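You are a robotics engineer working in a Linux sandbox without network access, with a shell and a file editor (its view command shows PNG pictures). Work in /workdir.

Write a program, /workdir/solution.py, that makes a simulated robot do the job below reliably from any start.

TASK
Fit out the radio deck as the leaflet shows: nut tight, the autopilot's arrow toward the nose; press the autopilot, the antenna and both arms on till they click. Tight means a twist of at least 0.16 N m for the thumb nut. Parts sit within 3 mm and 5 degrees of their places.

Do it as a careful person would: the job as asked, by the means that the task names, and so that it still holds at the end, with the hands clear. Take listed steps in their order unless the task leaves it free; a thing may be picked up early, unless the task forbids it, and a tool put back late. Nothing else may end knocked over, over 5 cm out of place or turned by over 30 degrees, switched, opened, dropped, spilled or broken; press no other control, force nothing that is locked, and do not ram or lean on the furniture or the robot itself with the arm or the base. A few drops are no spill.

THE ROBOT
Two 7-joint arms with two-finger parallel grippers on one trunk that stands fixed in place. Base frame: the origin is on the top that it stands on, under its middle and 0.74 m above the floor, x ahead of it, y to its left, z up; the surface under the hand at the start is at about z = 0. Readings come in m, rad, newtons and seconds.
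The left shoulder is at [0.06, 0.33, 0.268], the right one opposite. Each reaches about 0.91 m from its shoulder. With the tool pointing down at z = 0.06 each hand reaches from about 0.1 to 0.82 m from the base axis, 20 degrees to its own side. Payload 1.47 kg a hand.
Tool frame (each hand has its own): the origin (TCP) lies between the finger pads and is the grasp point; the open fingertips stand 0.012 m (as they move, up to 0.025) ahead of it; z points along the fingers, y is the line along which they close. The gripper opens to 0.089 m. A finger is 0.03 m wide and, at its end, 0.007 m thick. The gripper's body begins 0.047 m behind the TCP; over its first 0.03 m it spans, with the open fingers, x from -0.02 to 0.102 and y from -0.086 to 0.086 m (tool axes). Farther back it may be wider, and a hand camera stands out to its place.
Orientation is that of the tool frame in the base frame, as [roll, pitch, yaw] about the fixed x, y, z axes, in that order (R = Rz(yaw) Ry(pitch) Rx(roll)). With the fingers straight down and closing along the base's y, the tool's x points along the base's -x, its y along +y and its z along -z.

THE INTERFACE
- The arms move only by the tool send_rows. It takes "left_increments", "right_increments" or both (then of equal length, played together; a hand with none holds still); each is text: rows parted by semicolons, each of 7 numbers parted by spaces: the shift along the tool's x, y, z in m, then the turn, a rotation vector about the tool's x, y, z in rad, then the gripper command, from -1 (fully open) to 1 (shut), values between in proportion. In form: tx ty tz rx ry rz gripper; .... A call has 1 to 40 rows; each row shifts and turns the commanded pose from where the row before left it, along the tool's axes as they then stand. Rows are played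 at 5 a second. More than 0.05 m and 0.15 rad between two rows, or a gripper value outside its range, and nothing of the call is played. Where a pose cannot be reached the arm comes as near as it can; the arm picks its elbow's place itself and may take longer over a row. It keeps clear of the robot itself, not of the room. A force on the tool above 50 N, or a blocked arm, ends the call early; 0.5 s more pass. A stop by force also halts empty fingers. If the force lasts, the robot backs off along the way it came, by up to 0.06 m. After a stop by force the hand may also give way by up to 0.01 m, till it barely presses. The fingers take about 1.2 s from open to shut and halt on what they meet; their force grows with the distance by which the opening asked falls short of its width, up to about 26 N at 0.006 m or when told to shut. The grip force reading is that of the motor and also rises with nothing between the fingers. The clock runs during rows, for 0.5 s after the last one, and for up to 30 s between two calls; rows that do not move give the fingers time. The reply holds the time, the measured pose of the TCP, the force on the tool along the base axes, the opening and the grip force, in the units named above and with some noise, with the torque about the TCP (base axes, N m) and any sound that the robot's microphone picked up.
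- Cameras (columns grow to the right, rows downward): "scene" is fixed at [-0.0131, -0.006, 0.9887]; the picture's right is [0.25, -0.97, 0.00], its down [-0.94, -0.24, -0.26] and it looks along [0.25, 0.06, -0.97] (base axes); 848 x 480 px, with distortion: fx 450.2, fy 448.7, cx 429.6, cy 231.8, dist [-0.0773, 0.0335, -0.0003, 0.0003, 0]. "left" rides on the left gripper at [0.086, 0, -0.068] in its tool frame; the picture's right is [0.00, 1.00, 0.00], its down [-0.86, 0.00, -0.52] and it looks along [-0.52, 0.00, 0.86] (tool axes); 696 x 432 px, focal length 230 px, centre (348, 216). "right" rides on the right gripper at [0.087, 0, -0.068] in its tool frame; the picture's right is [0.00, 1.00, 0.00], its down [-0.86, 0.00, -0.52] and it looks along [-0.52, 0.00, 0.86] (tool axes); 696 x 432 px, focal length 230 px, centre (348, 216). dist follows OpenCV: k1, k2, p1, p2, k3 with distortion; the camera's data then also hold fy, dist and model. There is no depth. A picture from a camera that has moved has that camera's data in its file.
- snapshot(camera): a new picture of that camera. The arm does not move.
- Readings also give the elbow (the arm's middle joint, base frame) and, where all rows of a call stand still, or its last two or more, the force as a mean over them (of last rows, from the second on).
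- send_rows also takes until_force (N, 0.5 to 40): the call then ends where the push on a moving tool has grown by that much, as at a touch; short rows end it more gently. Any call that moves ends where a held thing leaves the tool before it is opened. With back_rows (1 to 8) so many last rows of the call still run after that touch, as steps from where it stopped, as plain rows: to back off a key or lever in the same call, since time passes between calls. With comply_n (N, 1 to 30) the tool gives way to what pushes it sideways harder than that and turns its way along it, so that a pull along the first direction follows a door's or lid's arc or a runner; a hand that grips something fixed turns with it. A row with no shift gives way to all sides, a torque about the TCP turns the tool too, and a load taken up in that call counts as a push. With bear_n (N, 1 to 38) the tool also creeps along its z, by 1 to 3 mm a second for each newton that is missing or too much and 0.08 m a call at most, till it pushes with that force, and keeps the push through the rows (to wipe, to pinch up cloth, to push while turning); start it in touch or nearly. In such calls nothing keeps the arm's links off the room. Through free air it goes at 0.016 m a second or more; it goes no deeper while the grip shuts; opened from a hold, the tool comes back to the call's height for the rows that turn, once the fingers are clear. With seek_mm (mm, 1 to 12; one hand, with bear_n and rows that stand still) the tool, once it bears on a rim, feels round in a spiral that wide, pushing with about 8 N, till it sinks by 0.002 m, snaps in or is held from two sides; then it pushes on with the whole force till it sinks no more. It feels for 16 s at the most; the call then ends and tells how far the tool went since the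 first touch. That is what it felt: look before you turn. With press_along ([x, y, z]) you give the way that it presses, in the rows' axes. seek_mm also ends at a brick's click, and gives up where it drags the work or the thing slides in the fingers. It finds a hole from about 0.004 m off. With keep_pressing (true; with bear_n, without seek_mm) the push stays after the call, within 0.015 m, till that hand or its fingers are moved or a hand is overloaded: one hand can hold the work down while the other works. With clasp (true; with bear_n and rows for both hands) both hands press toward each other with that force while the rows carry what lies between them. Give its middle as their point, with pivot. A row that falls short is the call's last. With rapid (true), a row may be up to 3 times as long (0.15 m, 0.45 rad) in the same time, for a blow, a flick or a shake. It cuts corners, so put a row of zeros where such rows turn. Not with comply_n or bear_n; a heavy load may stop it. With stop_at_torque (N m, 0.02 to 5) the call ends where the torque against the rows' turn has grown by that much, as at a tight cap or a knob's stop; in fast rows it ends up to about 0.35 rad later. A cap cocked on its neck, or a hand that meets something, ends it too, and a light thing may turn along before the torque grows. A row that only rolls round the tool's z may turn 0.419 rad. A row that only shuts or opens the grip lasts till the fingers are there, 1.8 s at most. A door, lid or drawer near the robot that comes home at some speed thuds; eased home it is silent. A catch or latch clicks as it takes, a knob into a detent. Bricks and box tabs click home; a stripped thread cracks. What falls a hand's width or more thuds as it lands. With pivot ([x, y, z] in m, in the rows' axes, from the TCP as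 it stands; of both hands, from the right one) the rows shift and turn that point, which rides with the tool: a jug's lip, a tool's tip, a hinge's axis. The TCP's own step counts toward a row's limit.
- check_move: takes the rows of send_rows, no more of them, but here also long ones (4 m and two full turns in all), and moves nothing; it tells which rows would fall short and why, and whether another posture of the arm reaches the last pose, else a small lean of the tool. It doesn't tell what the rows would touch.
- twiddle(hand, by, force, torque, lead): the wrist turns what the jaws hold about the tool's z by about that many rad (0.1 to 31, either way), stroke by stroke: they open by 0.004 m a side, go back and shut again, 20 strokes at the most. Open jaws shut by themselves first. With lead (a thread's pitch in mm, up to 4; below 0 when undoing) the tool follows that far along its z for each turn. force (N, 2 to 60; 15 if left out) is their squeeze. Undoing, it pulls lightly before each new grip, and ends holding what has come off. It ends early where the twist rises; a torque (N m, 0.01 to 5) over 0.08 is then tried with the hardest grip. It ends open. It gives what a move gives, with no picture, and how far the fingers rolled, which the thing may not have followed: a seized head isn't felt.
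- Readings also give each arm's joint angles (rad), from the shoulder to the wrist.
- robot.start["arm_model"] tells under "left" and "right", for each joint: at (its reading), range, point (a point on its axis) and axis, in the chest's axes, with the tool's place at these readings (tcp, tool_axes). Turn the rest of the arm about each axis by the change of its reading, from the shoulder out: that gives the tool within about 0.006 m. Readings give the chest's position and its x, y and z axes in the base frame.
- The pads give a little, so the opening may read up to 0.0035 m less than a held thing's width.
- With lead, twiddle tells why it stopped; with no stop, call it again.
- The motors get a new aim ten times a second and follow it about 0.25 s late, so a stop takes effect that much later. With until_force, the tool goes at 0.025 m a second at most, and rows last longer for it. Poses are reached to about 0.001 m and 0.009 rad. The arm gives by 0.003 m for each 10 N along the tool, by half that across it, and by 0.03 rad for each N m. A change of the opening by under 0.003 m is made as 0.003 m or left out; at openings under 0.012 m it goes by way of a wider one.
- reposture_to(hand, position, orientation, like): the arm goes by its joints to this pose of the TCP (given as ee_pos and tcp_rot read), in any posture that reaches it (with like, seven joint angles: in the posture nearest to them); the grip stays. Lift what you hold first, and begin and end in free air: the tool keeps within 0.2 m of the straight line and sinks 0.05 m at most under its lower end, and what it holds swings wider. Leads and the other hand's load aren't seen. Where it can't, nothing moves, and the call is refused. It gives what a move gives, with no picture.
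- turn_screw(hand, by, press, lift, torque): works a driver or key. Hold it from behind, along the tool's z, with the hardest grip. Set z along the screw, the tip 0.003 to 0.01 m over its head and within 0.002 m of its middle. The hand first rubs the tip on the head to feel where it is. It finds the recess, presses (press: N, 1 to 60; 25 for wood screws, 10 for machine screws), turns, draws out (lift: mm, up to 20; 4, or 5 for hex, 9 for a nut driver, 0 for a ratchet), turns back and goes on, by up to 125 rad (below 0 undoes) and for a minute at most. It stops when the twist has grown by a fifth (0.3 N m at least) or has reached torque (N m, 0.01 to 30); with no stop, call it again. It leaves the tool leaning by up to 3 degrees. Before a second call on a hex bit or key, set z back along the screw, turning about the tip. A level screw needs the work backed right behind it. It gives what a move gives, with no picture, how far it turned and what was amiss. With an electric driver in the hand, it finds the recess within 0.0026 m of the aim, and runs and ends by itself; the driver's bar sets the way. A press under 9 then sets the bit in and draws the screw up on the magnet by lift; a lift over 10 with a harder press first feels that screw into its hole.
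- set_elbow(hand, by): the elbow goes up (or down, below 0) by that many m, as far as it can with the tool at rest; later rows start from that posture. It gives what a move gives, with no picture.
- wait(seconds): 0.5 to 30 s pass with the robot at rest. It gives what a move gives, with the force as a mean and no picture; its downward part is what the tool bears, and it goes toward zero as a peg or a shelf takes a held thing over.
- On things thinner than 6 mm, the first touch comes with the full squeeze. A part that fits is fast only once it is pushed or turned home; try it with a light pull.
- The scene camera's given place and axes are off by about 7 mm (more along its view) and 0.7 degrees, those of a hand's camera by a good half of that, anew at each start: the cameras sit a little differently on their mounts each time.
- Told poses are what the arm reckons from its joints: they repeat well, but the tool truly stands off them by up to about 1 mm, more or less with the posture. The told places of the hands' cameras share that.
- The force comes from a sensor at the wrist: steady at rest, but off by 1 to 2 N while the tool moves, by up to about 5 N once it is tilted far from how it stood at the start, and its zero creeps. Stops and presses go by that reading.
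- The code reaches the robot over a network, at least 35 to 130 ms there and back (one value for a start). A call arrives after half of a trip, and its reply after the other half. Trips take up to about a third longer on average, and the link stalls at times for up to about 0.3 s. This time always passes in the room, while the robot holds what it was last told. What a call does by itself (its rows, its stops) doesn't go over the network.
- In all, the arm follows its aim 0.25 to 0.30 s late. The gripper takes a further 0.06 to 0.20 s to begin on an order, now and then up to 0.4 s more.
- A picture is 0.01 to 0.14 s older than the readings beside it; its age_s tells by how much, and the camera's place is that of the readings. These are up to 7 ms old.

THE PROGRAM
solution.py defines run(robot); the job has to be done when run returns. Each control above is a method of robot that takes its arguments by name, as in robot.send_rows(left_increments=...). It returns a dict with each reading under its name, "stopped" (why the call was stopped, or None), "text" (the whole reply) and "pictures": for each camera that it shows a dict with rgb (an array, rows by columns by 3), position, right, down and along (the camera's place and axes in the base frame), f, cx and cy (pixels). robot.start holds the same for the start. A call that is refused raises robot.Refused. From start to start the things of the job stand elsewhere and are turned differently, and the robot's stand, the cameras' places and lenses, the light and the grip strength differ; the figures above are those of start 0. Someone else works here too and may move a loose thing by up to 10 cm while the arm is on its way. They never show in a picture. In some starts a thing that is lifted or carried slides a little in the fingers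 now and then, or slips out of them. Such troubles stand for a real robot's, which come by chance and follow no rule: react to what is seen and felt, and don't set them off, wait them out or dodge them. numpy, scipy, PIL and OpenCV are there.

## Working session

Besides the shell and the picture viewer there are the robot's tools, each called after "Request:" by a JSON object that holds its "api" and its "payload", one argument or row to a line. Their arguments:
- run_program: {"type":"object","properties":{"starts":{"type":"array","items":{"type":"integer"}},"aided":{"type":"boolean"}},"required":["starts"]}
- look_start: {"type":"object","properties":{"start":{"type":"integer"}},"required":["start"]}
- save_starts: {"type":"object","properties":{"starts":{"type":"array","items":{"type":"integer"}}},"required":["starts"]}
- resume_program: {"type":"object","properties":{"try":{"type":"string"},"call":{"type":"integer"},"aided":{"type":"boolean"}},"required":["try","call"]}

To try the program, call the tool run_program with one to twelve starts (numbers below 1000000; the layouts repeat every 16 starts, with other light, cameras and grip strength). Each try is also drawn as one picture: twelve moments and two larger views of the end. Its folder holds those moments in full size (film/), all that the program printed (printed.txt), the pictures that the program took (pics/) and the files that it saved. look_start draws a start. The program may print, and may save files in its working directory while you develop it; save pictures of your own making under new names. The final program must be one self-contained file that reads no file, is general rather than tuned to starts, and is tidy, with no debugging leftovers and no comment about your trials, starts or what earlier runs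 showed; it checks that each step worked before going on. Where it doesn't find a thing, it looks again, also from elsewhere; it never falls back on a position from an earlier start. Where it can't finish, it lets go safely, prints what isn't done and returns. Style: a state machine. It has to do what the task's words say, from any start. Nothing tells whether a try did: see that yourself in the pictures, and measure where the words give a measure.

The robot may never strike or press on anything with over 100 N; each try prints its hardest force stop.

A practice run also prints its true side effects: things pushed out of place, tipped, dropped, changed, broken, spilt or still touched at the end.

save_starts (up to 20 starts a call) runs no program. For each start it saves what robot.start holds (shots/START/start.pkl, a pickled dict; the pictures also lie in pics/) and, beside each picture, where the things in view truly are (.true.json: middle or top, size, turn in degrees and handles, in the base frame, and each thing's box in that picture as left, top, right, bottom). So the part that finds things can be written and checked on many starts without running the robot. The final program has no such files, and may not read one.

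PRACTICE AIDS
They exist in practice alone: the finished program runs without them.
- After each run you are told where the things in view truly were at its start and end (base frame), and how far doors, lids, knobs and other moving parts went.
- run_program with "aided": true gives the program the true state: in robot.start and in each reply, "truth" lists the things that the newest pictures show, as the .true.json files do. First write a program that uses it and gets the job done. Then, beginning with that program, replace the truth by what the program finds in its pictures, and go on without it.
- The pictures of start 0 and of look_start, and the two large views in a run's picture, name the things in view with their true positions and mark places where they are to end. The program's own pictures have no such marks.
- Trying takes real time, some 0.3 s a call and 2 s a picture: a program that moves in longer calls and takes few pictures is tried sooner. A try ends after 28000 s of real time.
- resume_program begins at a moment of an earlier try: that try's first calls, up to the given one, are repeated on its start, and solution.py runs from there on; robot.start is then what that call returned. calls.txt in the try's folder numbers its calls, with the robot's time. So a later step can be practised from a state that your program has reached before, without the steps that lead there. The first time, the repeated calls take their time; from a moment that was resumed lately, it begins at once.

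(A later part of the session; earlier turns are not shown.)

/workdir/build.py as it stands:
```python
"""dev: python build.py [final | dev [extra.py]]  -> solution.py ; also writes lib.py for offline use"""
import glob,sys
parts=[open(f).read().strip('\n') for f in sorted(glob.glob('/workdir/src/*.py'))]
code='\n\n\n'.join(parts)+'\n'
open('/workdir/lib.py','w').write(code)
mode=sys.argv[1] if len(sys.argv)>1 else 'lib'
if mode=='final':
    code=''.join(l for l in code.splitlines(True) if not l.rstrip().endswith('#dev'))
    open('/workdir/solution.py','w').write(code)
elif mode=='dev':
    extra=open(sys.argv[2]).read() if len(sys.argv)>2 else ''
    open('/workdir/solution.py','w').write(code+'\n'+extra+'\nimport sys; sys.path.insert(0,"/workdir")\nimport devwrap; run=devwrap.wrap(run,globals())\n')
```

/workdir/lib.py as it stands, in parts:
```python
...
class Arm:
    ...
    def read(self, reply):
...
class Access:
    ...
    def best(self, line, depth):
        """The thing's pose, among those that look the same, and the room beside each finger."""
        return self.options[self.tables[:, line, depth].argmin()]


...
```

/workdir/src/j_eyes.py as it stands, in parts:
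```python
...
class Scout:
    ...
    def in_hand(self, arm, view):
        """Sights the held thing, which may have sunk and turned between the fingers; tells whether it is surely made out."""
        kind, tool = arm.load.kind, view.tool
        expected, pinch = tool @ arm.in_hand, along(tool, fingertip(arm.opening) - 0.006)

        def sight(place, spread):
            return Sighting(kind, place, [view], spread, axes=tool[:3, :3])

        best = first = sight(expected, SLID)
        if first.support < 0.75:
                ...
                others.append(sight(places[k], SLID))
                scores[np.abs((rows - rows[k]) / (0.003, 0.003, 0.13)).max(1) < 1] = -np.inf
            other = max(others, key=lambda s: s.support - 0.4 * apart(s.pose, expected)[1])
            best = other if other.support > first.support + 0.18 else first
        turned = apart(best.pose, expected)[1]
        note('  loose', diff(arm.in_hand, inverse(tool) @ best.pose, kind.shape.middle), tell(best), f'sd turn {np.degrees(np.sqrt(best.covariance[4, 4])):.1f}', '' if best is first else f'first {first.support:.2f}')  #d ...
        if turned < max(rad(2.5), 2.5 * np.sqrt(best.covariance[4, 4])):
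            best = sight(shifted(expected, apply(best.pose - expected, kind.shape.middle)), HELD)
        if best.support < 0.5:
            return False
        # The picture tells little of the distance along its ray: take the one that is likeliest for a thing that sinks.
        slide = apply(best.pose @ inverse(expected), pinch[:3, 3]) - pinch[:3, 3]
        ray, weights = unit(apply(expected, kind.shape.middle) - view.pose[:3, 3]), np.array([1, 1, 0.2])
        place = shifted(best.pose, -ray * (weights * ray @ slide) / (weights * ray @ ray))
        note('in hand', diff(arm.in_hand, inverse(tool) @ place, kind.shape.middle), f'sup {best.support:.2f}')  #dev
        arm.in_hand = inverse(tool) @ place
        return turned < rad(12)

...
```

```bash
cd /workdir && ./py - <<'E'
s=open('src/j_eyes.py').read()
s=s.replace("""        if best.support < 0.5:
            return False
        # The picture""","""        if best.support < 0.5:
            return True
        # The picture""").replace("tells whether it is surely made out.","tells whether it is still fit to go in.")
open('src/j_eyes.py','w').write(s)
E
./py build.py dev; ls dev/found*; (./py dev/t_plan.py 0,1,2,3,4,5 > /tmp/o1 2>&1 & ./py dev/t_plan.py 6,7,8,9,11,13 > /tmp/o2 2>&1; wait); cat /tmp/o1 /tmp/o2 | sed 's/  */ /g; s/\[ /[/g; s/\. / /g; s/ sp6.0.[36].0//g; s/ tip[^]]*]//g' | cut -c1-220
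```

```text
dev/found0.pkl
dev/found1.pkl
dev/found11.pkl
dev/found13.pkl
dev/found2.pkl
dev/found3.pkl
dev/found4.pkl
dev/found5.pkl
dev/found6.pkl
dev/found7.pkl
dev/found8.pkl
dev/found9.pkl
START 0 14825
 antenna 1.3s l c6.2 w42 tilt47>45
START 1 8674
 front servo 0.6s l c9.9 w20 tilt30>30 via [0.18 0.07] up1.0 | l c1.9 w20 tilt0>0
 rear servo arm 0.6s r c8.4 w12 tilt0>0 via [0.34 0.13] up1.0 | l c1.2 w12 tilt0>0
 autopilot 0.2s l c3.8 w36 tilt0>0 sp2.5/3.0 out[6 15 2.]
 antenna 2.0s l c9.0 w42 tilt0>20 via [0.27 0.55] up0.3 | l c2.8 w42 tilt25>45
START 2 12874
 autopilot 0.1s l c1.6 w50 tilt0>0 out[-3 7 2.]
 antenna 1.9s l c8.9 w42 tilt15>5 via [0.23 -0.07] up0.3 | l c2.8 w42 tilt40>30
START 3 14838
 rear servo arm 0.6s r c8.9 w12 tilt0>0 via [0.12 0.05] up1.0 | l c1.1 w12 tilt0>0
 antenna 1.8s l c8.9 w42 tilt15>5 via [0.19 0.03] up0.3 | l c2.7 w42 tilt40>30
START 4 13783
 thumb nut 2.5s l c15.0 w25 tilt0>30 via [0.42 0.18] up0.5 | l c8.1 w25 tilt30>30 via [0.42 0.17] up1.0 | l c0.0 w25 tilt0>0
 antenna 1.6s l c9.0 w42 tilt0>20 via [0.25 -0.13] up0.3 | l c2.8 w42 tilt25>45
START 5 16022
 thumb nut 0.8s l c9.7 w25 tilt0>60 via [0.12 -0.05] up1.0 | l c0.0 w25 tilt0>0
START 6 14734
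 thumb nut 1.4s l c6.7 w25 tilt15>15 via [0.18 0.01] up1.0 | l c0.0 w25 tilt0>0
 antenna 2.9s l c10.8 w14 tilt0>0 via [0.15 0 ] up0.0 | l c4.2 w42 tilt45>45
START 7 13220
 thumb nut 1.4s l c6.7 w25 tilt15>15 via [0.16 0.07] up1.0 | l c0.0 w25 tilt0>0
 antenna 1.1s l c6.1 w42 tilt47>45
START 8 11973
 rear servo arm 0.6s r c8.4 w12 tilt0>0 via [0.16 0.05] up1.0 | l c1.1 w12 tilt0>0
 autopilot 0.5s l c3.8 w36 tilt15>15 out[-11 11 2.]
START 9 12611
 thumb nut 1.3s l c6.7 w25 tilt15>15 via [0.22 0.09] up1.0 | l c0.0 w25 tilt0>0
 front servo ar 0.6s r c8.5 w12 tilt0>0 via [0.22 0.09] up1.0 | l c1.1 w12 tilt0>0
 rear servo arm 0.7s r c8.4 w12 tilt0>0 via [0.24 0.09] up1.0 | l c1.1 w12 tilt0>0
 battery 0.3s l c2.5 w70 tilt0>0 out[6 15 2.]
START 11 9196
 rear servo 0.1s l c5.9 w20 tilt15>15 sp2.5/3.0
 thumb nut 1.1s r c7.8 w25 tilt15>15 via [0.28 0.15] up1.0 | l c0.0 w25 tilt0>0
 front servo ar 0.5s r c8.5 w12 tilt0>0 via [0.28 0.15] up1.0 | l c1.2 w12 tilt0>0
 rear servo arm 0.5s l c8.6 w12 tilt15>15 via [0.28 0.15] up1.0 | l c1.1 w12 tilt0>0
 antenna 1.6s l c10.1 w42 tilt15>35 via [0.08 0.61] up0.3 | l c2.8 w42 tilt25>45
START 13 8280
 front servo 0.1s l c4.6 w20 tilt15>15
 clamp bar 0.1s l c5.2 w13 tilt15>15 sp2.5/3.0
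 thumb nut 1.2s l c6.7 w25 tilt15>15 via [0.26 0.13] up1.0 | l c0.0 w25 tilt0>0
 front servo ar 0.6s l c8.6 w12 tilt15>15 via [0.14 0.61] up1.0 | l c1.1 w12 tilt0>0
 rear servo arm 0.6s l c8.6 w12 tilt15>15 via [0.26 0.13] up1.0 | l c1.1 w12 tilt0>0
 antenna 2.1s l c9.1 w42 tilt0>20 via [0.44 0.12] up0.3 | l c2.8 w42 tilt25>45
```

Request:
{"api": "run_program", "payload": {
  "starts": [9,10,11,12,14,15,17,18,19,20]
}}

```text
start 9: the program ran to its end; ended at 348 s after 116 calls; force stops 0; side effects: none; picture: runs/019_start9/film.png
truly, at the start (base frame, m): tail servo middle [0.233, 0.478, 0.022], turned -48.0 degrees; tail servo middle [0.409, 0.056, 0.022], turned -107.0 degrees; clamp bar middle [0.197, 0.536, 0.007], turned 166.0 degrees; battery pack middle [0.367, 0.434, 0.01], turned 98.0 degrees; servo arm middle [0.232, 0.282, 0.019], turned -129.0 degrees; servo arm middle [0.164, 0.197, 0.019], turned -129.0 degrees; thumb nut middle [0.162, 0.487, 0.01], turned 67.0 degrees; autopilot middle [0.374, 0.529, 0.009], turned 46.0 degrees; satellite antenna middle [0.472, 0.201, 0.021], turned 79.0 degrees; radio deck leaflet middle [0.622, 0.219, 0.133], turned -90.0 degrees; blue mailer right front ear middle [0.13, 0.76, 0.002], turned to -0.0 degrees (shut 90.0, open 0.0); yellow lead plug middle [0.369, -0.122, 0.005], turned -90.0 degrees; blue mailer right wall top middle [0.217, 0.715, 0.002], turned to 0.0 degrees (shut 90.0, open 0.0); blue mailer right outer wall middle [0.217, 0.75, 0.002], turned to -0.0 degrees (shut 90.0, open 0.0); blue mailer right inner wall middle [0.217, 0.681, 0.002], turned to 0.0 degrees (shut 90.0, open 0.0); blue mailer front wall middle [0.129, 0.875, 0.002], turned to 0.0 degrees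 (shut 90.0, open 0.0)
truly, at the end (base frame, m): tail servo middle [0.362, 0.162, 0.03], turned 0.0 degrees; tail servo middle [0.362, 0.218, 0.03], turned 0.0 degrees; clamp bar middle [0.352, 0.19, 0.044], turned 89.0 degrees; battery pack middle [0.367, 0.434, 0.01], turned 98.0 degrees; servo arm middle [0.232, 0.282, 0.019], turned -129.0 degrees; servo arm middle [0.164, 0.197, 0.019], turned -129.0 degrees; thumb nut middle [0.353, 0.19, 0.061], turned -68.0 degrees; autopilot middle [0.374, 0.529, 0.009], turned 46.0 degrees; satellite antenna middle [0.472, 0.201, 0.021], turned 79.0 degrees; peg strip middle [0.198, 0.239, 0.01], turned -129.0 degrees; radio deck leaflet middle [0.622, 0.219, 0.133], turned -90.0 degrees; antenna holder middle [0.452, 0.485, 0.01], turned -90.0 degrees; yellow lead plug middle [0.369, -0.122, 0.005], turned -90.0 degrees; yellow signal lead middle [0.275, -0.146, 0.003]; yellow lead plug middle [0.369, -0.17, 0.005], turned -90.0 degrees; blue lead plug middle [0.369, -0.286, 0.005], turned -90.0 degrees
truly, parts that move: blue mailer right front ear turns from 90 (shut) to 0 (open) degrees: -0 at the start, -0 to -0 on the way, -0 at the end; blue mailer right wall top turns from 90 (shut) to 0 (open) degrees: 0 at the start, 0 to 0 on the way, 0 at the end; blue mailer right outer wall turns from 90 (shut) to 0 (open) degrees: -0 at the start, -0 to -0 on the way, -0 at the end; blue mailer right inner wall turns from 90 (shut) to 0 (open) degrees: 0 at the start, 0 to 0 on the way, 0 at the end; blue mailer front wall turns from 90 (shut) to 0 (open) degrees: 0 at the start, 0 to 0 on the way, 0 at the end; blue mailer right lid wing turns from 90 (shut) to 0 (open) degrees: 0 at the start, 0 to 0 on the way, 0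 at the end; blue mailer right back ear turns from 90 (shut) to 0 (open) degrees: 0 at the start, 0 to 0 on the way, 0 at the end
front servo arm: no hand can take the servo arm where it lies
front servo arm: no hand can take the servo arm where it lies
front servo arm: no hand can take the servo arm where it lies
front servo arm: no hand can take the servo arm where it lies
front servo arm: no hand can take the servo arm where it lies
front servo arm: no hand can take the servo arm where it lies
front servo arm: no hand can take the servo arm where it lies
front servo arm: no hand can take the servo arm where it lies
Not done: front servo arm, rear servo arm, battery, autopilot, antenna

start 10: the program ran to its end; ended at 564 s after 254 calls; force stops 0; side effects: none; picture: runs/019_start10/film.png
truly, at the start (base frame, m): tail servo middle [0.477, 0.115, 0.022], turned -149.0 degrees; tail servo middle [0.437, 0.196, 0.022], turned -136.0 degrees; clamp bar middle [0.304, 0.064, 0.007], turned -134.0 degrees; battery pack middle [0.202, 0.363, 0.01], turned -71.0 degrees; servo arm middle [0.196, 0.2, 0.019], turned -80.0 degrees; servo arm middle [0.215, 0.094, 0.019], turned -80.0 degrees; thumb nut middle [0.478, 0.412, 0.01], turned 124.0 degrees; satellite antenna middle [0.445, 0.315, 0.029], turned 179.0 degrees; antenna holder middle [0.452, 0.485, 0.01], turned -90.0 degrees; receiver box middle [0.387, 0.66, 0.009], turned 0.0 degrees; radio deck leaflet middle [0.631, 0.242, 0.133], turned -90.0 degrees; blue mailer right lid wing middle [0.392, 0.77, 0.002], turned to 0.0 degrees (shut 90.0, open 0.0); blue mailer right inner wall middle [0.217, 0.681, 0.002], turned to 0.0 degrees (shut 90.0, open 0.0); yellow lead plug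 middle [0.369, -0.122, 0.005], turned -90.0 degrees; blue mailer right back ear middle [0.303, 0.76, 0.002], turned to 0.0 degrees (shut 90.0, open 0.0); blue mailer right wall top middle [0.217, 0.715, 0.002], turned to 0.0 degrees (shut 90.0, open 0.0)
truly, at the end (base frame, m): tail servo middle [0.362, 0.218, 0.03], turned 0.0 degrees; tail servo middle [0.362, 0.162, 0.03], turned 0.0 degrees; clamp bar middle [0.354, 0.189, 0.044], turned -91.0 degrees; battery pack middle [0.362, 0.335, 0.044], turned -90.0 degrees; servo arm middle [0.372, 0.162, 0.052], turned 1.0 degrees; servo arm middle [0.372, 0.218, 0.052], turned -179.0 degrees; thumb nut middle [0.353, 0.19, 0.061], turned -12.0 degrees; autopilot middle [0.362, 0.274, 0.045], turned -90.0 degrees; satellite antenna middle [0.362, 0.392, 0.066], turned 175.0 degrees; peg strip middle [0.205, 0.148, 0.01], turned -80.0 degrees; radio deck leaflet middle [0.631, 0.242, 0.133], turned -90.0 degrees; blue lead plug middle [0.369, -0.286, 0.005], turned -90.0 degrees; blue signal lead middle [0.275, -0.262, 0.003]; blue lead plug middle [0.369, -0.238, 0.005], turned -90.0 degrees; receiver box middle [0.387, 0.66, 0.009], turned 0.0 degrees; yellow lead plug middle [0.369, -0.122, 0.005], turned -90.0 degrees
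truly, parts that move: blue mailer right lid wing turns from 90 (shut) to 0 (open) degrees: 0 at the start, 0 to 0 on the way, 0 at the end; blue mailer right inner wall turns from 90 (shut) to 0 (open) degrees: 0 at the start, 0 to 0 on the way, 0 at the end; blue mailer right back ear turns from 90 (shut) to 0 (open) degrees: 0 at the start, 0 to 0 on the way, 0 at the end; blue mailer right wall top turns from 90 (shut) to 0 (open) degrees: 0 at the start, 0 to 0 on the way, 0 at the end; blue mailer right outer wall turns from 90 (shut) to 0 (open) degrees: -0 at the start, -0 to -0 on the way, -0 at the end; blue mailer right front ear turns from 90 (shut) to 0 (open) degrees: -0 at the start, -0 to -0 on the way, -0 at the end; blue mailer front wall turns from 90 (shut) to 0 (open) degrees: 0 at the start, 0 to 0 on the way, 0 at the end
rear servo arm: the servo arm slipped out of the fingers
The radio deck is fitted out.

start 11: the program ran to its end; ended at 303 s after 239 calls; force stops 0; side effects: none; picture: runs/019_start11/film.png
truly, at the start (base frame, m): tail servo middle [0.188, 0.14, 0.022], turned -143.0 degrees; tail servo middle [0.434, 0.316, 0.022], turned -146.0 degrees; clamp bar middle [0.233, 0.449, 0.007], turned 65.0 degrees; battery pack middle [0.214, 0.602, 0.01], turned 9.0 degrees; servo arm middle [0.237, 0.368, 0.019], turned -91.0 degrees; servo arm middle [0.235, 0.26, 0.019], turned -91.0 degrees; thumb nut middle [0.171, 0.296, 0.01], turned 12.0 degrees; autopilot middle [0.363, 0.54, 0.009], turned -90.0 degrees; satellite antenna middle [0.158, 0.508, 0.021], turned 46.0 degrees; yellow lead plug middle [0.369, -0.022, 0.005], turned -90.0 degrees; yellow lead plug middle [0.369, -0.07, 0.005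], turned -90.0 degrees; wiring chart middle [0.628, -0.22, 0.133], turned -90.0 degrees; blue lead plug middle [0.369, -0.138, 0.005], turned -90.0 degrees; blue mailer right front ear middle [0.13, 0.86, 0.002], turned to -0.0 degrees (shut 90.0, open 0.0); yellow signal lead middle [0.275, -0.046, 0.003]; blue mailer right inner wall middle [0.217, 0.781, 0.002], turned to 0.0 degrees (shut 90.0, open 0.0)
truly, at the end (base frame, m): tail servo middle [0.362, 0.318, 0.03], turned 0.0 degrees; tail servo middle [0.362, 0.262, 0.03], turned 0.0 degrees; clamp bar middle [0.353, 0.29, 0.045], turned -90.0 degrees; battery pack middle [0.214, 0.602, 0.01], turned 9.0 degrees; servo arm middle [0.237, 0.368, 0.019], turned -91.0 degrees; servo arm middle [0.235, 0.26, 0.019], turned -91.0 degrees; thumb nut middle [0.133, 0.215, 0.01], turned 15.0 degrees; autopilot middle [0.363, 0.54, 0.009], turned -90.0 degrees; satellite antenna middle [0.158, 0.508, 0.021], turned 46.0 degrees; peg strip middle [0.236, 0.314, 0.01], turned -91.0 degrees; radio deck leaflet middle [0.618, 0.32, 0.133], turned -89.0 degrees; blue lead plug middle [0.369, -0.186, 0.005], turned -90.0 degrees; blue signal lead middle [0.275, -0.162, 0.003]; blue lead plug middle [0.369, -0.138, 0.005], turned -90.0 degrees
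truly, parts that move: blue mailer right front ear turns from 90 (shut) to 0 (open) degrees: -0 at the start, -0 to -0 on the way, -0 at the end; blue mailer right inner wall turns from 90 (shut) to 0 (open) degrees: 0 at the start, 0 to 0 on the way, 0 at the end; blue mailer right wall top turns from 90 (shut) to 0 (open) degrees: 0 at the start, 0 to 0 on the way, 0 at the end; blue mailer right outer wall turns from 90 (shut) to 0 (open) degrees: -0 at the start, -0 to -0 on the way, -0 at the end; blue mailer right lid wing turns from 90 (shut) to 0 (open) degrees: 0 at the start, 0 to 0 on the way, 0 at the end; blue mailer right back ear turns from 90 (shut) to 0 (open) degrees: 0 at the start, 0 to 0 on the way, 0 at the end; blue mailer front wall turns from 90 (shut) to 0 (open) degrees: 0 at the start, 0 to 0 on the way, 0 at the end
thumb nut: the hand does not get over it
thumb nut: the hand does not get over it
thumb nut: the hand does not get over it
thumb nut: the part is not where it was
thumb nut: the left hand gets to no place to look from
thumb nut: the left hand gets to no place to look from
thumb nut: the left hand gets to no place to look from
thumb nut: the left hand gets to no place to look from
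Not done: thumb nut, front servo arm, rear servo arm, battery, autopilot, antenna

start 12: the program ran to its end; ended at 539 s after 238 calls; force stops 0; side effects: none; picture: runs/019_start12/film.png
truly, at the start (base frame, m): tail servo middle [0.459, 0.218, 0.022], turned 121.0 degrees; tail servo middle [0.288, -0.136, 0.022], turned -46.0 degrees; clamp bar middle [0.114, 0.148, 0.007], turned -10.0 degrees; battery pack middle [0.199, 0.373, 0.01], turned 90.0 degrees; servo arm middle [0.209, 0.145, 0.019], turned -97.0 degrees; servo arm middle [0.196, 0.038, 0.019], turned -97.0 degrees; thumb nut middle [0.453, -0.025, 0.01], turned -104.0 degrees; autopilot middle [0.171, 0.267, 0.009], turned -164.0 degrees; satellite antenna middle [0.322, 0.372, 0.021], turned -87.0 degrees; receiver box middle [0.387, 0.56, 0.009], turned 0.0 degrees; antenna holder middle [0.452, 0.385, 0.01], turned -90.0 degrees; blue mailer right lid wing middle [0.392, 0.67, 0.002], turned to 0.0 degrees (shut 90.0, open 0.0); radio deck leaflet middle [0.613, 0.212, 0.133], turned -85.0 degrees; blue mailer right back ear middle [0.303, 0.66, 0.002], turned to 0.0 degrees (shut 90.0, open 0.0); peg strip middle [0.202, 0.091, 0.01], turned -97.0 degrees; blue mailer right inner wall middle [0.217, 0.581, 0.002], turned to 0.0 degrees (shut 90.0, open 0.0)
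truly, at the end (base frame, m): tail servo middle [0.362, 0.062, 0.03], turned 0.0 degrees; tail servo middle [0.362, 0.118, 0.03], turned 0.0 degrees; clamp bar middle [0.354, 0.09, 0.044], turned -90.0 degrees; battery pack middle [0.362, 0.235, 0.044], turned 90.0 degrees; servo arm middle [0.372, 0.062, 0.052], turned -180.0 degrees; servo arm middle [0.372, 0.118, 0.052], turned -180.0 degrees; thumb nut middle [0.353, 0.09, 0.061], turned -157.0 degrees; autopilot middle [0.362, 0.174, 0.045], turned -90.0 degrees; satellite antenna middle [0.362, 0.292, 0.066], turned -29.0 degrees; peg strip middle [0.202, 0.092, 0.01], turned -97.0 degrees; radio deck leaflet middle [0.613, 0.212, 0.133], turned -85.0 degrees; antenna holder middle [0.452, 0.385, 0.01], turned -90.0 degrees; blue lead plug middle [0.369, -0.386, 0.005], turned -90.0 degrees; blue signal lead middle [0.275, -0.362, 0.003]; blue lead plug middle [0.369, -0.338, 0.005], turned -90.0 degrees; yellow lead plug middle [0.369, -0.222, 0.005], turned -90.0 degrees
truly, parts that move: blue mailer right lid wing turns from 90 (shut) to 0 (open) degrees: 0 at the start, 0 to 0 on the way, 0 at the end; blue mailer right back ear turns from 90 (shut) to 0 (open) degrees: 0 at the start, 0 to 0 on the way, 0 at the end; blue mailer right inner wall turns from 90 (shut) to 0 (open) degrees: 0 at the start, 0 to 0 on the way, 0 at the end; blue mailer right wall top turns from 90 (shut) to 0 (open) degrees: 0 at the start, 0 to 0 on the way, 0 at the end; blue mailer right outer wall turns from 90 (shut) to 0 (open) degrees: -0 at the start, -0 to -0 on the way, -0 at the end; blue mailer right front ear turns from 90 (shut) to 0 (open) degrees: -0 at the start, -0 to -0 on the way, -0 at the end; blue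 mailer back wall turns from 90 (shut) to 0 (open) degrees: -0 at the start, -0 to -0 on the way, -0 at the end
The radio deck is fitted out.

start 14: the program ran to its end; ended at 586 s after 266 calls; force stops 0; side effects: none; picture: runs/019_start14/film.png
truly, at the start (base frame, m): tail servo middle [0.475, -0.06, 0.022], turned 54.0 degrees; tail servo middle [0.303, -0.093, 0.022], turned 87.0 degrees; clamp bar middle [0.134, 0.1, 0.007], turned -33.0 degrees; battery pack middle [0.244, 0.351, 0.01], turned 109.0 degrees; servo arm middle [0.217, 0.089, 0.019], turned -66.0 degrees; servo arm middle [0.261, -0.009, 0.019], turned -66.0 degrees; thumb nut middle [0.393, 0.02, 0.01], turned 94.0 degrees; autopilot middle [0.168, 0.258, 0.009], turned 160.0 degrees; satellite antenna middle [0.45, 0.198, 0.021], turned 19.0 degrees; antenna holder middle [0.452, 0.385, 0.01], turned -90.0 degrees; yellow lead plug middle [0.369, -0.222, 0.005], turned -90.0 degrees; radio deck leaflet middle [0.632, 0.153, 0.133], turned -89.0 degrees; receiver box middle [0.387, 0.56, 0.009], turned 0.0 degrees; peg strip middle [0.239, 0.04, 0.01], turned -66.0 degrees; yellow lead plug middle [0.369, -0.27, 0.005], turned -90.0 degrees; yellow signal lead middle [0.275, -0.246, 0.003]
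truly, at the end (base frame, m): tail servo middle [0.362, 0.118, 0.03], turned 0.0 degrees; tail servo middle [0.362, 0.062, 0.03], turned 0.0 degrees; clamp bar middle [0.353, 0.09, 0.044], turned -91.0 degrees; battery pack middle [0.362, 0.234, 0.044], turned 90.0 degrees; servo arm middle [0.372, 0.118, 0.051], turned 180.0 degrees; servo arm middle [0.372, 0.062, 0.051], turned 180.0 degrees; thumb nut middle [0.353, 0.09, 0.061], turned 48.0 degrees; autopilot middle [0.362, 0.174, 0.045], turned -90.0 degrees; satellite antenna middle [0.18, -0.131, 0.014], turned -170.0 degrees; yellow signal lead middle [0.275, -0.246, 0.003]; yellow lead plug middle [0.369, -0.222, 0.005], turned -90.0 degrees; peg strip middle [0.238, 0.042, 0.01], turned -66.0 degrees; yellow lead plug middle [0.369, -0.27, 0.005], turned -90.0 degrees; blue lead plug middle [0.369, -0.338, 0.005], turned -90.0 degrees; blue signal lead middle [0.275, -0.362, 0.003]; blue lead plug middle [0.369, -0.386, 0.005], turned -90.0 degrees
truly, parts that move: blue mailer right inner wall turns from 90 (shut) to 0 (open) degrees: 0 at the start, 0 to 0 on the way, 0 at the end; blue mailer right lid wing turns from 90 (shut) to 0 (open) degrees: 0 at the start, 0 to 0 on the way, 0 at the end; blue mailer right back ear turns from 90 (shut) to 0 (open) degrees: 0 at the start, 0 to 0 on the way, 0 at the end; blue mailer right wall top turns from 90 (shut) to 0 (open) degrees: 0 at the start, 0 to 0 on the way, 0 at the end; blue mailer right outer wall turns from 90 (shut) to 0 (open) degrees: -0 at the start, -0 to -0 on the way, -0 at the end
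antenna: the hand does not get over it
antenna: the hand does not get over it
antenna: the hand does not get over it
antenna: the hand does not get over it
antenna: the hand does not get over it
antenna: the hand does not get over it
Not done: antenna

start 15: the program ran to its end; ended at 373 s after 140 calls; force stops 0; side effects: none; picture: runs/019_start15/film.png
truly, at the start (base frame, m): tail servo middle [0.112, 0.035, 0.022], turned 129.0 degrees; tail servo middle [0.186, 0.123, 0.022], turned 86.0 degrees; clamp bar middle [0.262, 0.266, 0.007], turned -108.0 degrees; battery pack middle [0.47, 0.215, 0.01], turned 167.0 degrees; servo arm middle [0.252, 0.116, 0.019], turned -87.0 degrees; servo arm middle [0.259, 0.009, 0.019], turned -87.0 degrees; thumb nut middle [0.347, -0.163, 0.01], turned 64.0 degrees; autopilot middle [0.309, 0.353, 0.009], turned -110.0 degrees; satellite antenna middle [0.465, 0.306, 0.021], turned 45.0 degrees; receiver box middle [0.387, 0.56, 0.009], turned 0.0 degrees; antenna holder middle [0.452, 0.385, 0.01], turned -90.0 degrees; blue mailer right lid wing middle [0.392, 0.67, 0.002], turned to 0.0 degrees (shut 90.0, open 0.0); blue mailer right back ear middle [0.304, 0.66, 0.002], turned to 0.0 degrees (shut 90.0, open 0.0); yellow lead plug middle [0.369, -0.222, 0.005], turned -90.0 degrees; radio deck leaflet middle [0.623, 0.232, 0.133], turned -92.0 degrees; yellow lead plug middle [0.369, -0.27, 0.005], turned -90.0 degrees
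truly, at the end (base frame, m): tail servo middle [0.362, 0.118, 0.03], turned 0.0 degrees; tail servo middle [0.362, 0.062, 0.03], turned 0.0 degrees; clamp bar middle [0.353, 0.089, 0.044], turned -90.0 degrees; battery pack middle [0.47, 0.215, 0.01], turned 167.0 degrees; servo arm middle [0.297, 0.075, 0.005], turned 19.0 degrees; servo arm middle [0.372, 0.118, 0.052], turned -180.0 degrees; thumb nut middle [0.353, 0.09, 0.061], turned 36.0 degrees; satellite antenna middle [0.465, 0.306, 0.021], turned 45.0 degrees; peg strip middle [0.256, 0.063, 0.01], turned -87.0 degrees; radio deck leaflet middle [0.623, 0.232, 0.133], turned -92.0 degrees; yellow lead plug middle [0.369, -0.222, 0.005], turned -90.0 degrees; antenna holder middle [0.452, 0.385, 0.01], turned -90.0 degrees; yellow signal lead middle [0.275, -0.246, 0.003]; blue lead plug middle [0.369, -0.386, 0.005], turned -90.0 degrees; blue signal lead middle [0.275, -0.362, 0.003]; blue lead plug middle [0.369, -0.338, 0.005], turned -90.0 degrees
truly, parts that move: blue mailer right lid wing turns from 90 (shut) to 0 (open) degrees: 0 at the start, 0 to 0 on the way, 0 at the end; blue mailer right back ear turns from 90 (shut) to 0 (open) degrees: 0 at the start, 0 to 0 on the way, 0 at the end; blue mailer tuck flap turns from 90 (shut) to 0 (open) degrees: -0 at the start, -0 to -0 on the way, -0 at the end; blue mailer right inner wall turns from 90 (shut) to 0 (open) degrees: 0 at the start, 0 to 0 on the way, 0 at the end; blue mailer right wall top turns from 90 (shut) to 0 (open) degrees: 0 at the start, 0 to 0 on the way, 0 at the end; blue mailer right front ear turns from 90 (shut) to 0 (open) degrees: -0 at the start, -0 to -0 on the way, -0 at the end; blue mailer right outer wall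 turns from 90 (shut) to 0 (open) degrees: -0 at the start, -0 to -0 on the way, -0 at the end
rear servo arm: the servo arm slipped out of the fingers
rear servo arm: no hand can take the servo arm where it lies
rear servo arm: no hand can take the servo arm where it lies
rear servo arm: no hand can take the servo arm where it lies
rear servo arm: no hand can take the servo arm where it lies
rear servo arm: no hand can take the servo arm where it lies
rear servo arm: no hand can take the servo arm where it lies
rear servo arm: no hand can take the servo arm where it lies
Not done: rear servo arm, battery, autopilot, antenna

start 17: the program ran to its end; ended at 706 s after 332 calls; force stops 0; side effects: none; picture: runs/019_start17/film.png
truly, at the start (base frame, m): tail servo middle [0.15, 0.276, 0.022], turned 144.0 degrees; tail servo middle [0.424, 0.166, 0.022], turned 37.0 degrees; clamp bar middle [0.251, 0.142, 0.007], turned -40.0 degrees; battery pack middle [0.202, 0.673, 0.01], turned 18.0 degrees; servo arm middle [0.257, 0.413, 0.019], turned -89.0 degrees; servo arm middle [0.259, 0.305, 0.019], turned -89.0 degrees; thumb nut middle [0.456, 0.491, 0.01], turned -94.0 degrees; autopilot middle [0.36, 0.541, 0.009], turned -49.0 degrees; satellite antenna middle [0.167, 0.582, 0.021], turned 96.0 degrees; wiring chart middle [0.628, -0.22, 0.133], turned -90.0 degrees; blue mailer right front ear middle [0.13, 0.86, 0.002], turned to -0.0 degrees (shut 90.0, open 0.0); blue mailer right inner wall middle [0.217, 0.781, 0.002], turned to 0.0 degrees (shut 90.0, open 0.0); blue mailer right wall top middle [0.217, 0.815, 0.002], turned to 0.0 degrees (shut 90.0, open 0.0); blue mailer right outer wall middle [0.217, 0.85, 0.002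], turned to -0.0 degrees (shut 90.0, open 0.0); blue lead plug middle [0.369, -0.186, 0.005], turned -90.0 degrees; blue mailer front wall middle [0.129, 0.975, 0.002], turned to 0.0 degrees (shut 90.0, open 0.0)
truly, at the end (base frame, m): tail servo middle [0.362, 0.318, 0.03], turned 0.0 degrees; tail servo middle [0.362, 0.262, 0.03], turned 0.0 degrees; clamp bar middle [0.353, 0.289, 0.044], turned -90.0 degrees; battery pack middle [0.362, 0.434, 0.044], turned -90.0 degrees; servo arm middle [0.372, 0.262, 0.051], turned -180.0 degrees; servo arm middle [0.372, 0.318, 0.051], turned 177.0 degrees; thumb nut middle [0.353, 0.29, 0.061], turned -38.0 degrees; autopilot middle [0.362, 0.374, 0.045], turned -90.0 degrees; satellite antenna middle [0.362, 0.492, 0.066], turned 19.0 degrees; peg strip middle [0.258, 0.359, 0.01], turned -89.0 degrees; radio deck leaflet middle [0.621, 0.37, 0.133], turned -90.0 degrees; antenna holder middle [0.452, 0.585, 0.01], turned -90.0 degrees; receiver box middle [0.387, 0.76, 0.009], turned 0.0 degrees; blue lead plug middle [0.369, -0.186, 0.005], turned -90.0 degrees; blue signal lead middle [0.275, -0.162, 0.003]; yellow lead plug middle [0.369, -0.022, 0.005], turned -90.0 degrees
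truly, parts that move: blue mailer right front ear turns from 90 (shut) to 0 (open) degrees: -0 at the start, -0 to -0 on the way, -0 at the end; blue mailer right inner wall turns from 90 (shut) to 0 (open) degrees: 0 at the start, 0 to 0 on the way, 0 at the end; blue mailer right wall top turns from 90 (shut) to 0 (open) degrees: 0 at the start, 0 to 0 on the way, 0 at the end; blue mailer right outer wall turns from 90 (shut) to 0 (open) degrees: -0 at the start, -0 to -0 on the way, -0 at the end; blue mailer front wall turns from 90 (shut) to 0 (open) degrees: 0 at the start, 0 to 0 on the way, 0 at the end; blue mailer right back ear turns from 90 (shut) to 0 (open) degrees: 0 at the start, 0 to 0 on the way, 0 at the end; blue mailer right lid wing turns from 90 (shut) to 0 (open) degrees: 0 at the start, 0 to 0 on the way, 0 at the end
thumb nut: the part is not where it was
front servo arm: the servo arm slipped out of the fingers
battery: the battery slipped out of the fingers
battery: the battery slipped out of the fingers
The radio deck is fitted out.

start 18: the program ran to its end; ended at 577 s after 263 calls; force stops 0; side effects: none; picture: runs/019_start18/film.png
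truly, at the start (base frame, m): tail servo middle [0.315, 0.001, 0.022], turned 44.0 degrees; tail servo middle [0.209, 0.225, 0.022], turned 15.0 degrees; clamp bar middle [0.422, 0.2, 0.007], turned -171.0 degrees; battery pack middle [0.176, 0.422, 0.01], turned 175.0 degrees; servo arm middle [0.18, 0.12, 0.019], turned -81.0 degrees; servo arm middle [0.198, 0.013, 0.019], turned -81.0 degrees; thumb nut middle [0.387, 0.258, 0.01], turned -83.0 degrees; autopilot middle [0.28, 0.395, 0.009], turned 140.0 degrees; satellite antenna middle [0.3, 0.476, 0.021], turned -154.0 degrees; receiver box middle [0.337, 0.61, 0.009], turned 0.0 degrees; antenna holder middle [0.402, 0.435, 0.01], turned -90.0 degrees; radio deck leaflet middle [0.578, 0.252, 0.133], turned -90.0 degrees; peg strip middle [0.189, 0.067, 0.01], turned -81.0 degrees; blue mailer right lid wing middle [0.342, 0.72, 0.002], turned to 0.0 degrees (shut 90.0, open 0.0); blue mailer right back ear middle [0.253, 0.71, 0.002], turned to 0.0 degrees (shut 90.0, open 0.0); yellow lead plug middle [0.319, -0.172, 0.005], turned -90.0 degrees
truly, at the end (base frame, m): tail servo middle [0.312, 0.168, 0.03], turned 0.0 degrees; tail servo middle [0.312, 0.112, 0.03], turned 0.0 degrees; clamp bar middle [0.303, 0.139, 0.044], turned -90.0 degrees; battery pack middle [0.312, 0.284, 0.044], turned 90.0 degrees; servo arm middle [0.322, 0.112, 0.052], turned -179.0 degrees; servo arm middle [0.322, 0.168, 0.052], turned 180.0 degrees; thumb nut middle [0.303, 0.14, 0.061], turned -180.0 degrees; autopilot middle [0.312, 0.224, 0.045], turned -90.0 degrees; satellite antenna middle [0.312, 0.342, 0.066], turned 87.0 degrees; peg strip middle [0.189, 0.067, 0.01], turned -81.0 degrees; radio deck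 leaflet middle [0.578, 0.252, 0.133], turned -90.0 degrees; blue lead plug middle [0.319, -0.336, 0.005], turned -90.0 degrees; blue lead plug middle [0.319, -0.288, 0.005], turned -90.0 degrees; blue signal lead middle [0.225, -0.312, 0.003]; wiring chart middle [0.578, -0.37, 0.133], turned -90.0 degrees; receiver box middle [0.337, 0.61, 0.009], turned 0.0 degrees
truly, parts that move: blue mailer right lid wing turns from 90 (shut) to 0 (open) degrees: 0 at the start, 0 to 0 on the way, 0 at the end; blue mailer right back ear turns from 90 (shut) to 0 (open) degrees: 0 at the start, 0 to 0 on the way, 0 at the end; blue mailer right inner wall turns from 90 (shut) to 0 (open) degrees: 0 at the start, 0 to 0 on the way, 0 at the end; blue mailer right wall top turns from 90 (shut) to 0 (open) degrees: 0 at the start, 0 to 0 on the way, 0 at the end; blue mailer right outer wall turns from 90 (shut) to 0 (open) degrees: -0 at the start, -0 to -0 on the way, -0 at the end; blue mailer tuck flap turns from 90 (shut) to 0 (open) degrees: -0 at the start, -0 to -0 on the way, -0 at the end
antenna: the hand does not get over it
antenna: the part is not where it was
The radio deck is fitted out.

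start 19: the program ran to its end; ended at 666 s after 324 calls; force stops 0; side effects: none; picture: runs/019_start19/film.png
truly, at the start (base frame, m): tail servo middle [0.44, -0.016, 0.022], turned 167.0 degrees; tail servo middle [0.447, 0.106, 0.022], turned 24.0 degrees; clamp bar middle [0.254, 0.336, 0.007], turned -112.0 degrees; battery pack middle [0.341, 0.375, 0.01], turned -145.0 degrees; servo arm middle [0.173, 0.234, 0.019], turned -76.0 degrees; servo arm middle [0.199, 0.129, 0.019], turned -76.0 degrees; thumb nut middle [0.251, -0.038, 0.01], turned -135.0 degrees; autopilot middle [0.478, 0.277, 0.009], turned 3.0 degrees; satellite antenna middle [0.473, 0.453, 0.021], turned 121.0 degrees; receiver box middle [0.387, 0.56, 0.009], turned 0.0 degrees; antenna holder middle [0.452, 0.385, 0.01], turned -90.0 degrees; blue mailer right lid wing middle [0.392, 0.67, 0.002], turned to 0.0 degrees (shut 90.0, open 0.0); blue mailer right back ear middle [0.304, 0.66, 0.002], turned to 0.0 degrees (shut 90.0, open 0.0); blue mailer right inner wall middle [0.217, 0.581, 0.002], turned to 0.0 degrees (shut 90.0, open 0.0); blue mailer right wall top middle [0.217, 0.615, 0.002], turned to 0.0 degrees (shut 90.0, open 0.0); blue mailer right outer wall middle [0.217, 0.65, 0.002], turned to -0.0 degrees (shut 90.0, open 0.0)
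truly, at the end (base frame, m): tail servo middle [0.362, 0.062, 0.03], turned 0.0 degrees; tail servo middle [0.362, 0.118, 0.03], turned 0.0 degrees; clamp bar middle [0.353, 0.089, 0.044], turned 90.0 degrees; battery pack middle [0.362, 0.234, 0.044], turned -90.0 degrees; servo arm middle [0.372, 0.062, 0.052], turned -180.0 degrees; servo arm middle [0.372, 0.118, 0.052], turned -179.0 degrees; thumb nut middle [0.353, 0.09, 0.061], turned -172.0 degrees; autopilot middle [0.362, 0.174, 0.045], turned -90.0 degrees; satellite antenna middle [0.362, 0.292, 0.067], turned -138.0 degrees; antenna holder middle [0.452, 0.385, 0.01], turned -90.0 degrees; peg strip middle [0.185, 0.181, 0.01], turned -76.0 degrees; radio deck leaflet middle [0.628, 0.211, 0.133], turned -92.0 degrees; receiver box middle [0.387, 0.56, 0.009], turned 0.0 degrees; blue mailer right inner wall middle [0.217, 0.581, 0.002], turned to 0.0 degrees (shut 90.0, open 0.0); blue mailer right wall top middle [0.217, 0.615, 0.002], turned to 0.0 degrees (shut 90.0, open 0.0); blue lead plug middle [0.369, -0.386, 0.005], turned -90.0 degrees
truly, parts that move: blue mailer right lid wing turns from 90 (shut) to 0 (open) degrees: 0 at the start, 0 to 0 on the way, 0 at the end; blue mailer right back ear turns from 90 (shut) to 0 (open) degrees: 0 at the start, 0 to 0 on the way, 0 at the end; blue mailer right inner wall turns from 90 (shut) to 0 (open) degrees: 0 at the start, 0 to 0 on the way, 0 at the end; blue mailer right wall top turns from 90 (shut) to 0 (open) degrees: 0 at the start, 0 to 0 on the way, 0 at the end; blue mailer right outer wall turns from 90 (shut) to 0 (open) degrees: -0 at the start, -0 to -0 on the way, -0 at the end; blue mailer back wall turns from 90 (shut) to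 0 (open) degrees: -0 at the start, -0 to -0 on the way, -0 at the end; blue mailer left outer wall turns from 90 (shut) to 0 (open) degrees: -0 at the start, -0 to -0 on the way, -0 at the end; blue mailer front wall turns from 90 (shut) to 0 (open) degrees: 0 at the start, 0 to 0 on the way, 0 at the end
clamp bar: the part is not where it was
rear servo arm: the hand does not get over it
rear servo arm: the hand does not get over it
rear servo arm: the hand does not get over it
rear servo arm: the hand does not get over it
antenna: there is no place to put it down
antenna: there is no place to put it down
antenna: there is no place to put it down
antenna: there is no place to put it down
antenna: there is no place to put it down
antenna: there is no place to put it down
antenna: there is no place to put it down
antenna: there is no place to put it down
Not done: antenna

start 20: the program ran to its end; ended at 577 s after 260 calls; force stops 0; side effects: none; picture: runs/019_start20/film.png
truly, at the start (base frame, m): tail servo middle [0.12, 0.021, 0.022], turned -80.0 degrees; tail servo middle [0.312, -0.219, 0.022], turned -42.0 degrees; clamp bar middle [0.255, -0.101, 0.007], turned 158.0 degrees; battery pack middle [0.08, 0.164, 0.01], turned -166.0 degrees; servo arm middle [0.205, 0.095, 0.019], turned -98.0 degrees; servo arm middle [0.189, -0.012, 0.019], turned -98.0 degrees; thumb nut middle [0.397, 0.221, 0.012], turned -95.0 degrees; autopilot middle [0.273, 0.335, 0.009], turned -162.0 degrees; satellite antenna middle [0.506, 0.371, 0.021], turned 90.0 degrees; radio deck leaflet middle [0.572, 0.03, 0.133], turned -92.0 degrees; receiver box middle [0.337, 0.51, 0.009], turned 0.0 degrees; blue mailer right lid wing middle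 [0.342, 0.62, 0.002], turned to 0.0 degrees (shut 90.0, open 0.0); antenna holder middle [0.402, 0.335, 0.01], turned -90.0 degrees; mailer leaflet middle [0.586, 0.725, 0.133], turned -90.0 degrees; blue mailer right back ear middle [0.254, 0.61, 0.002], turned to 0.0 degrees (shut 90.0, open 0.0); blue mailer tuck flap middle [0.424, 0.725, 0.002], turned to -0.0 degrees (shut 90.0, open 0.0)
truly, at the end (base frame, m): tail servo middle [0.312, 0.068, 0.03], turned 0.0 degrees; tail servo middle [0.312, 0.012, 0.03], turned 0.0 degrees; clamp bar middle [0.302, 0.039, 0.044], turned 89.0 degrees; battery pack middle [0.312, 0.184, 0.044], turned -90.0 degrees; servo arm middle [0.322, 0.068, 0.052], turned -180.0 degrees; servo arm middle [0.322, 0.012, 0.052], turned 180.0 degrees; thumb nut middle [0.303, 0.04, 0.061], turned -48.0 degrees; autopilot middle [0.312, 0.124, 0.045], turned -90.0 degrees; satellite antenna middle [0.312, 0.242, 0.066], turned -19.0 degrees; peg strip middle [0.197, 0.041, 0.01], turned -98.0 degrees; radio deck leaflet middle [0.572, 0.03, 0.133], turned -92.0 degrees; blue lead plug middle [0.319, -0.436, 0.005], turned -90.0 degrees; blue lead plug middle [0.319, -0.388, 0.005], turned -90.0 degrees; blue signal lead middle [0.225, -0.412, 0.003]; wiring chart middle [0.578, -0.47, 0.133], turned -90.0 degrees; receiver box middle [0.337, 0.51, 0.009], turned 0.0 degrees
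truly, parts that move: blue mailer right lid wing turns from 90 (shut) to 0 (open) degrees: 0 at the start, 0 to 0 on the way, 0 at the end; blue mailer right back ear turns from 90 (shut) to 0 (open) degrees: 0 at the start, 0 to 0 on the way, 0 at the end; blue mailer tuck flap turns from 90 (shut) to 0 (open) degrees: -0 at the start, -0 to -0 on the way, -0 at the end; blue mailer right inner wall turns from 90 (shut) to 0 (open) degrees: 0 at the start, 0 to 0 on the way, 0 at the end; blue mailer right wall top turns from 90 (shut) to 0 (open) degrees: 0 at the start, 0 to 0 on the way, 0 at the end; blue mailer right outer wall turns from 90 (shut) to 0 (open) degrees: -0 at the start, -0 to -0 on the way, -0 at the end
The radio deck is fitted out.
```

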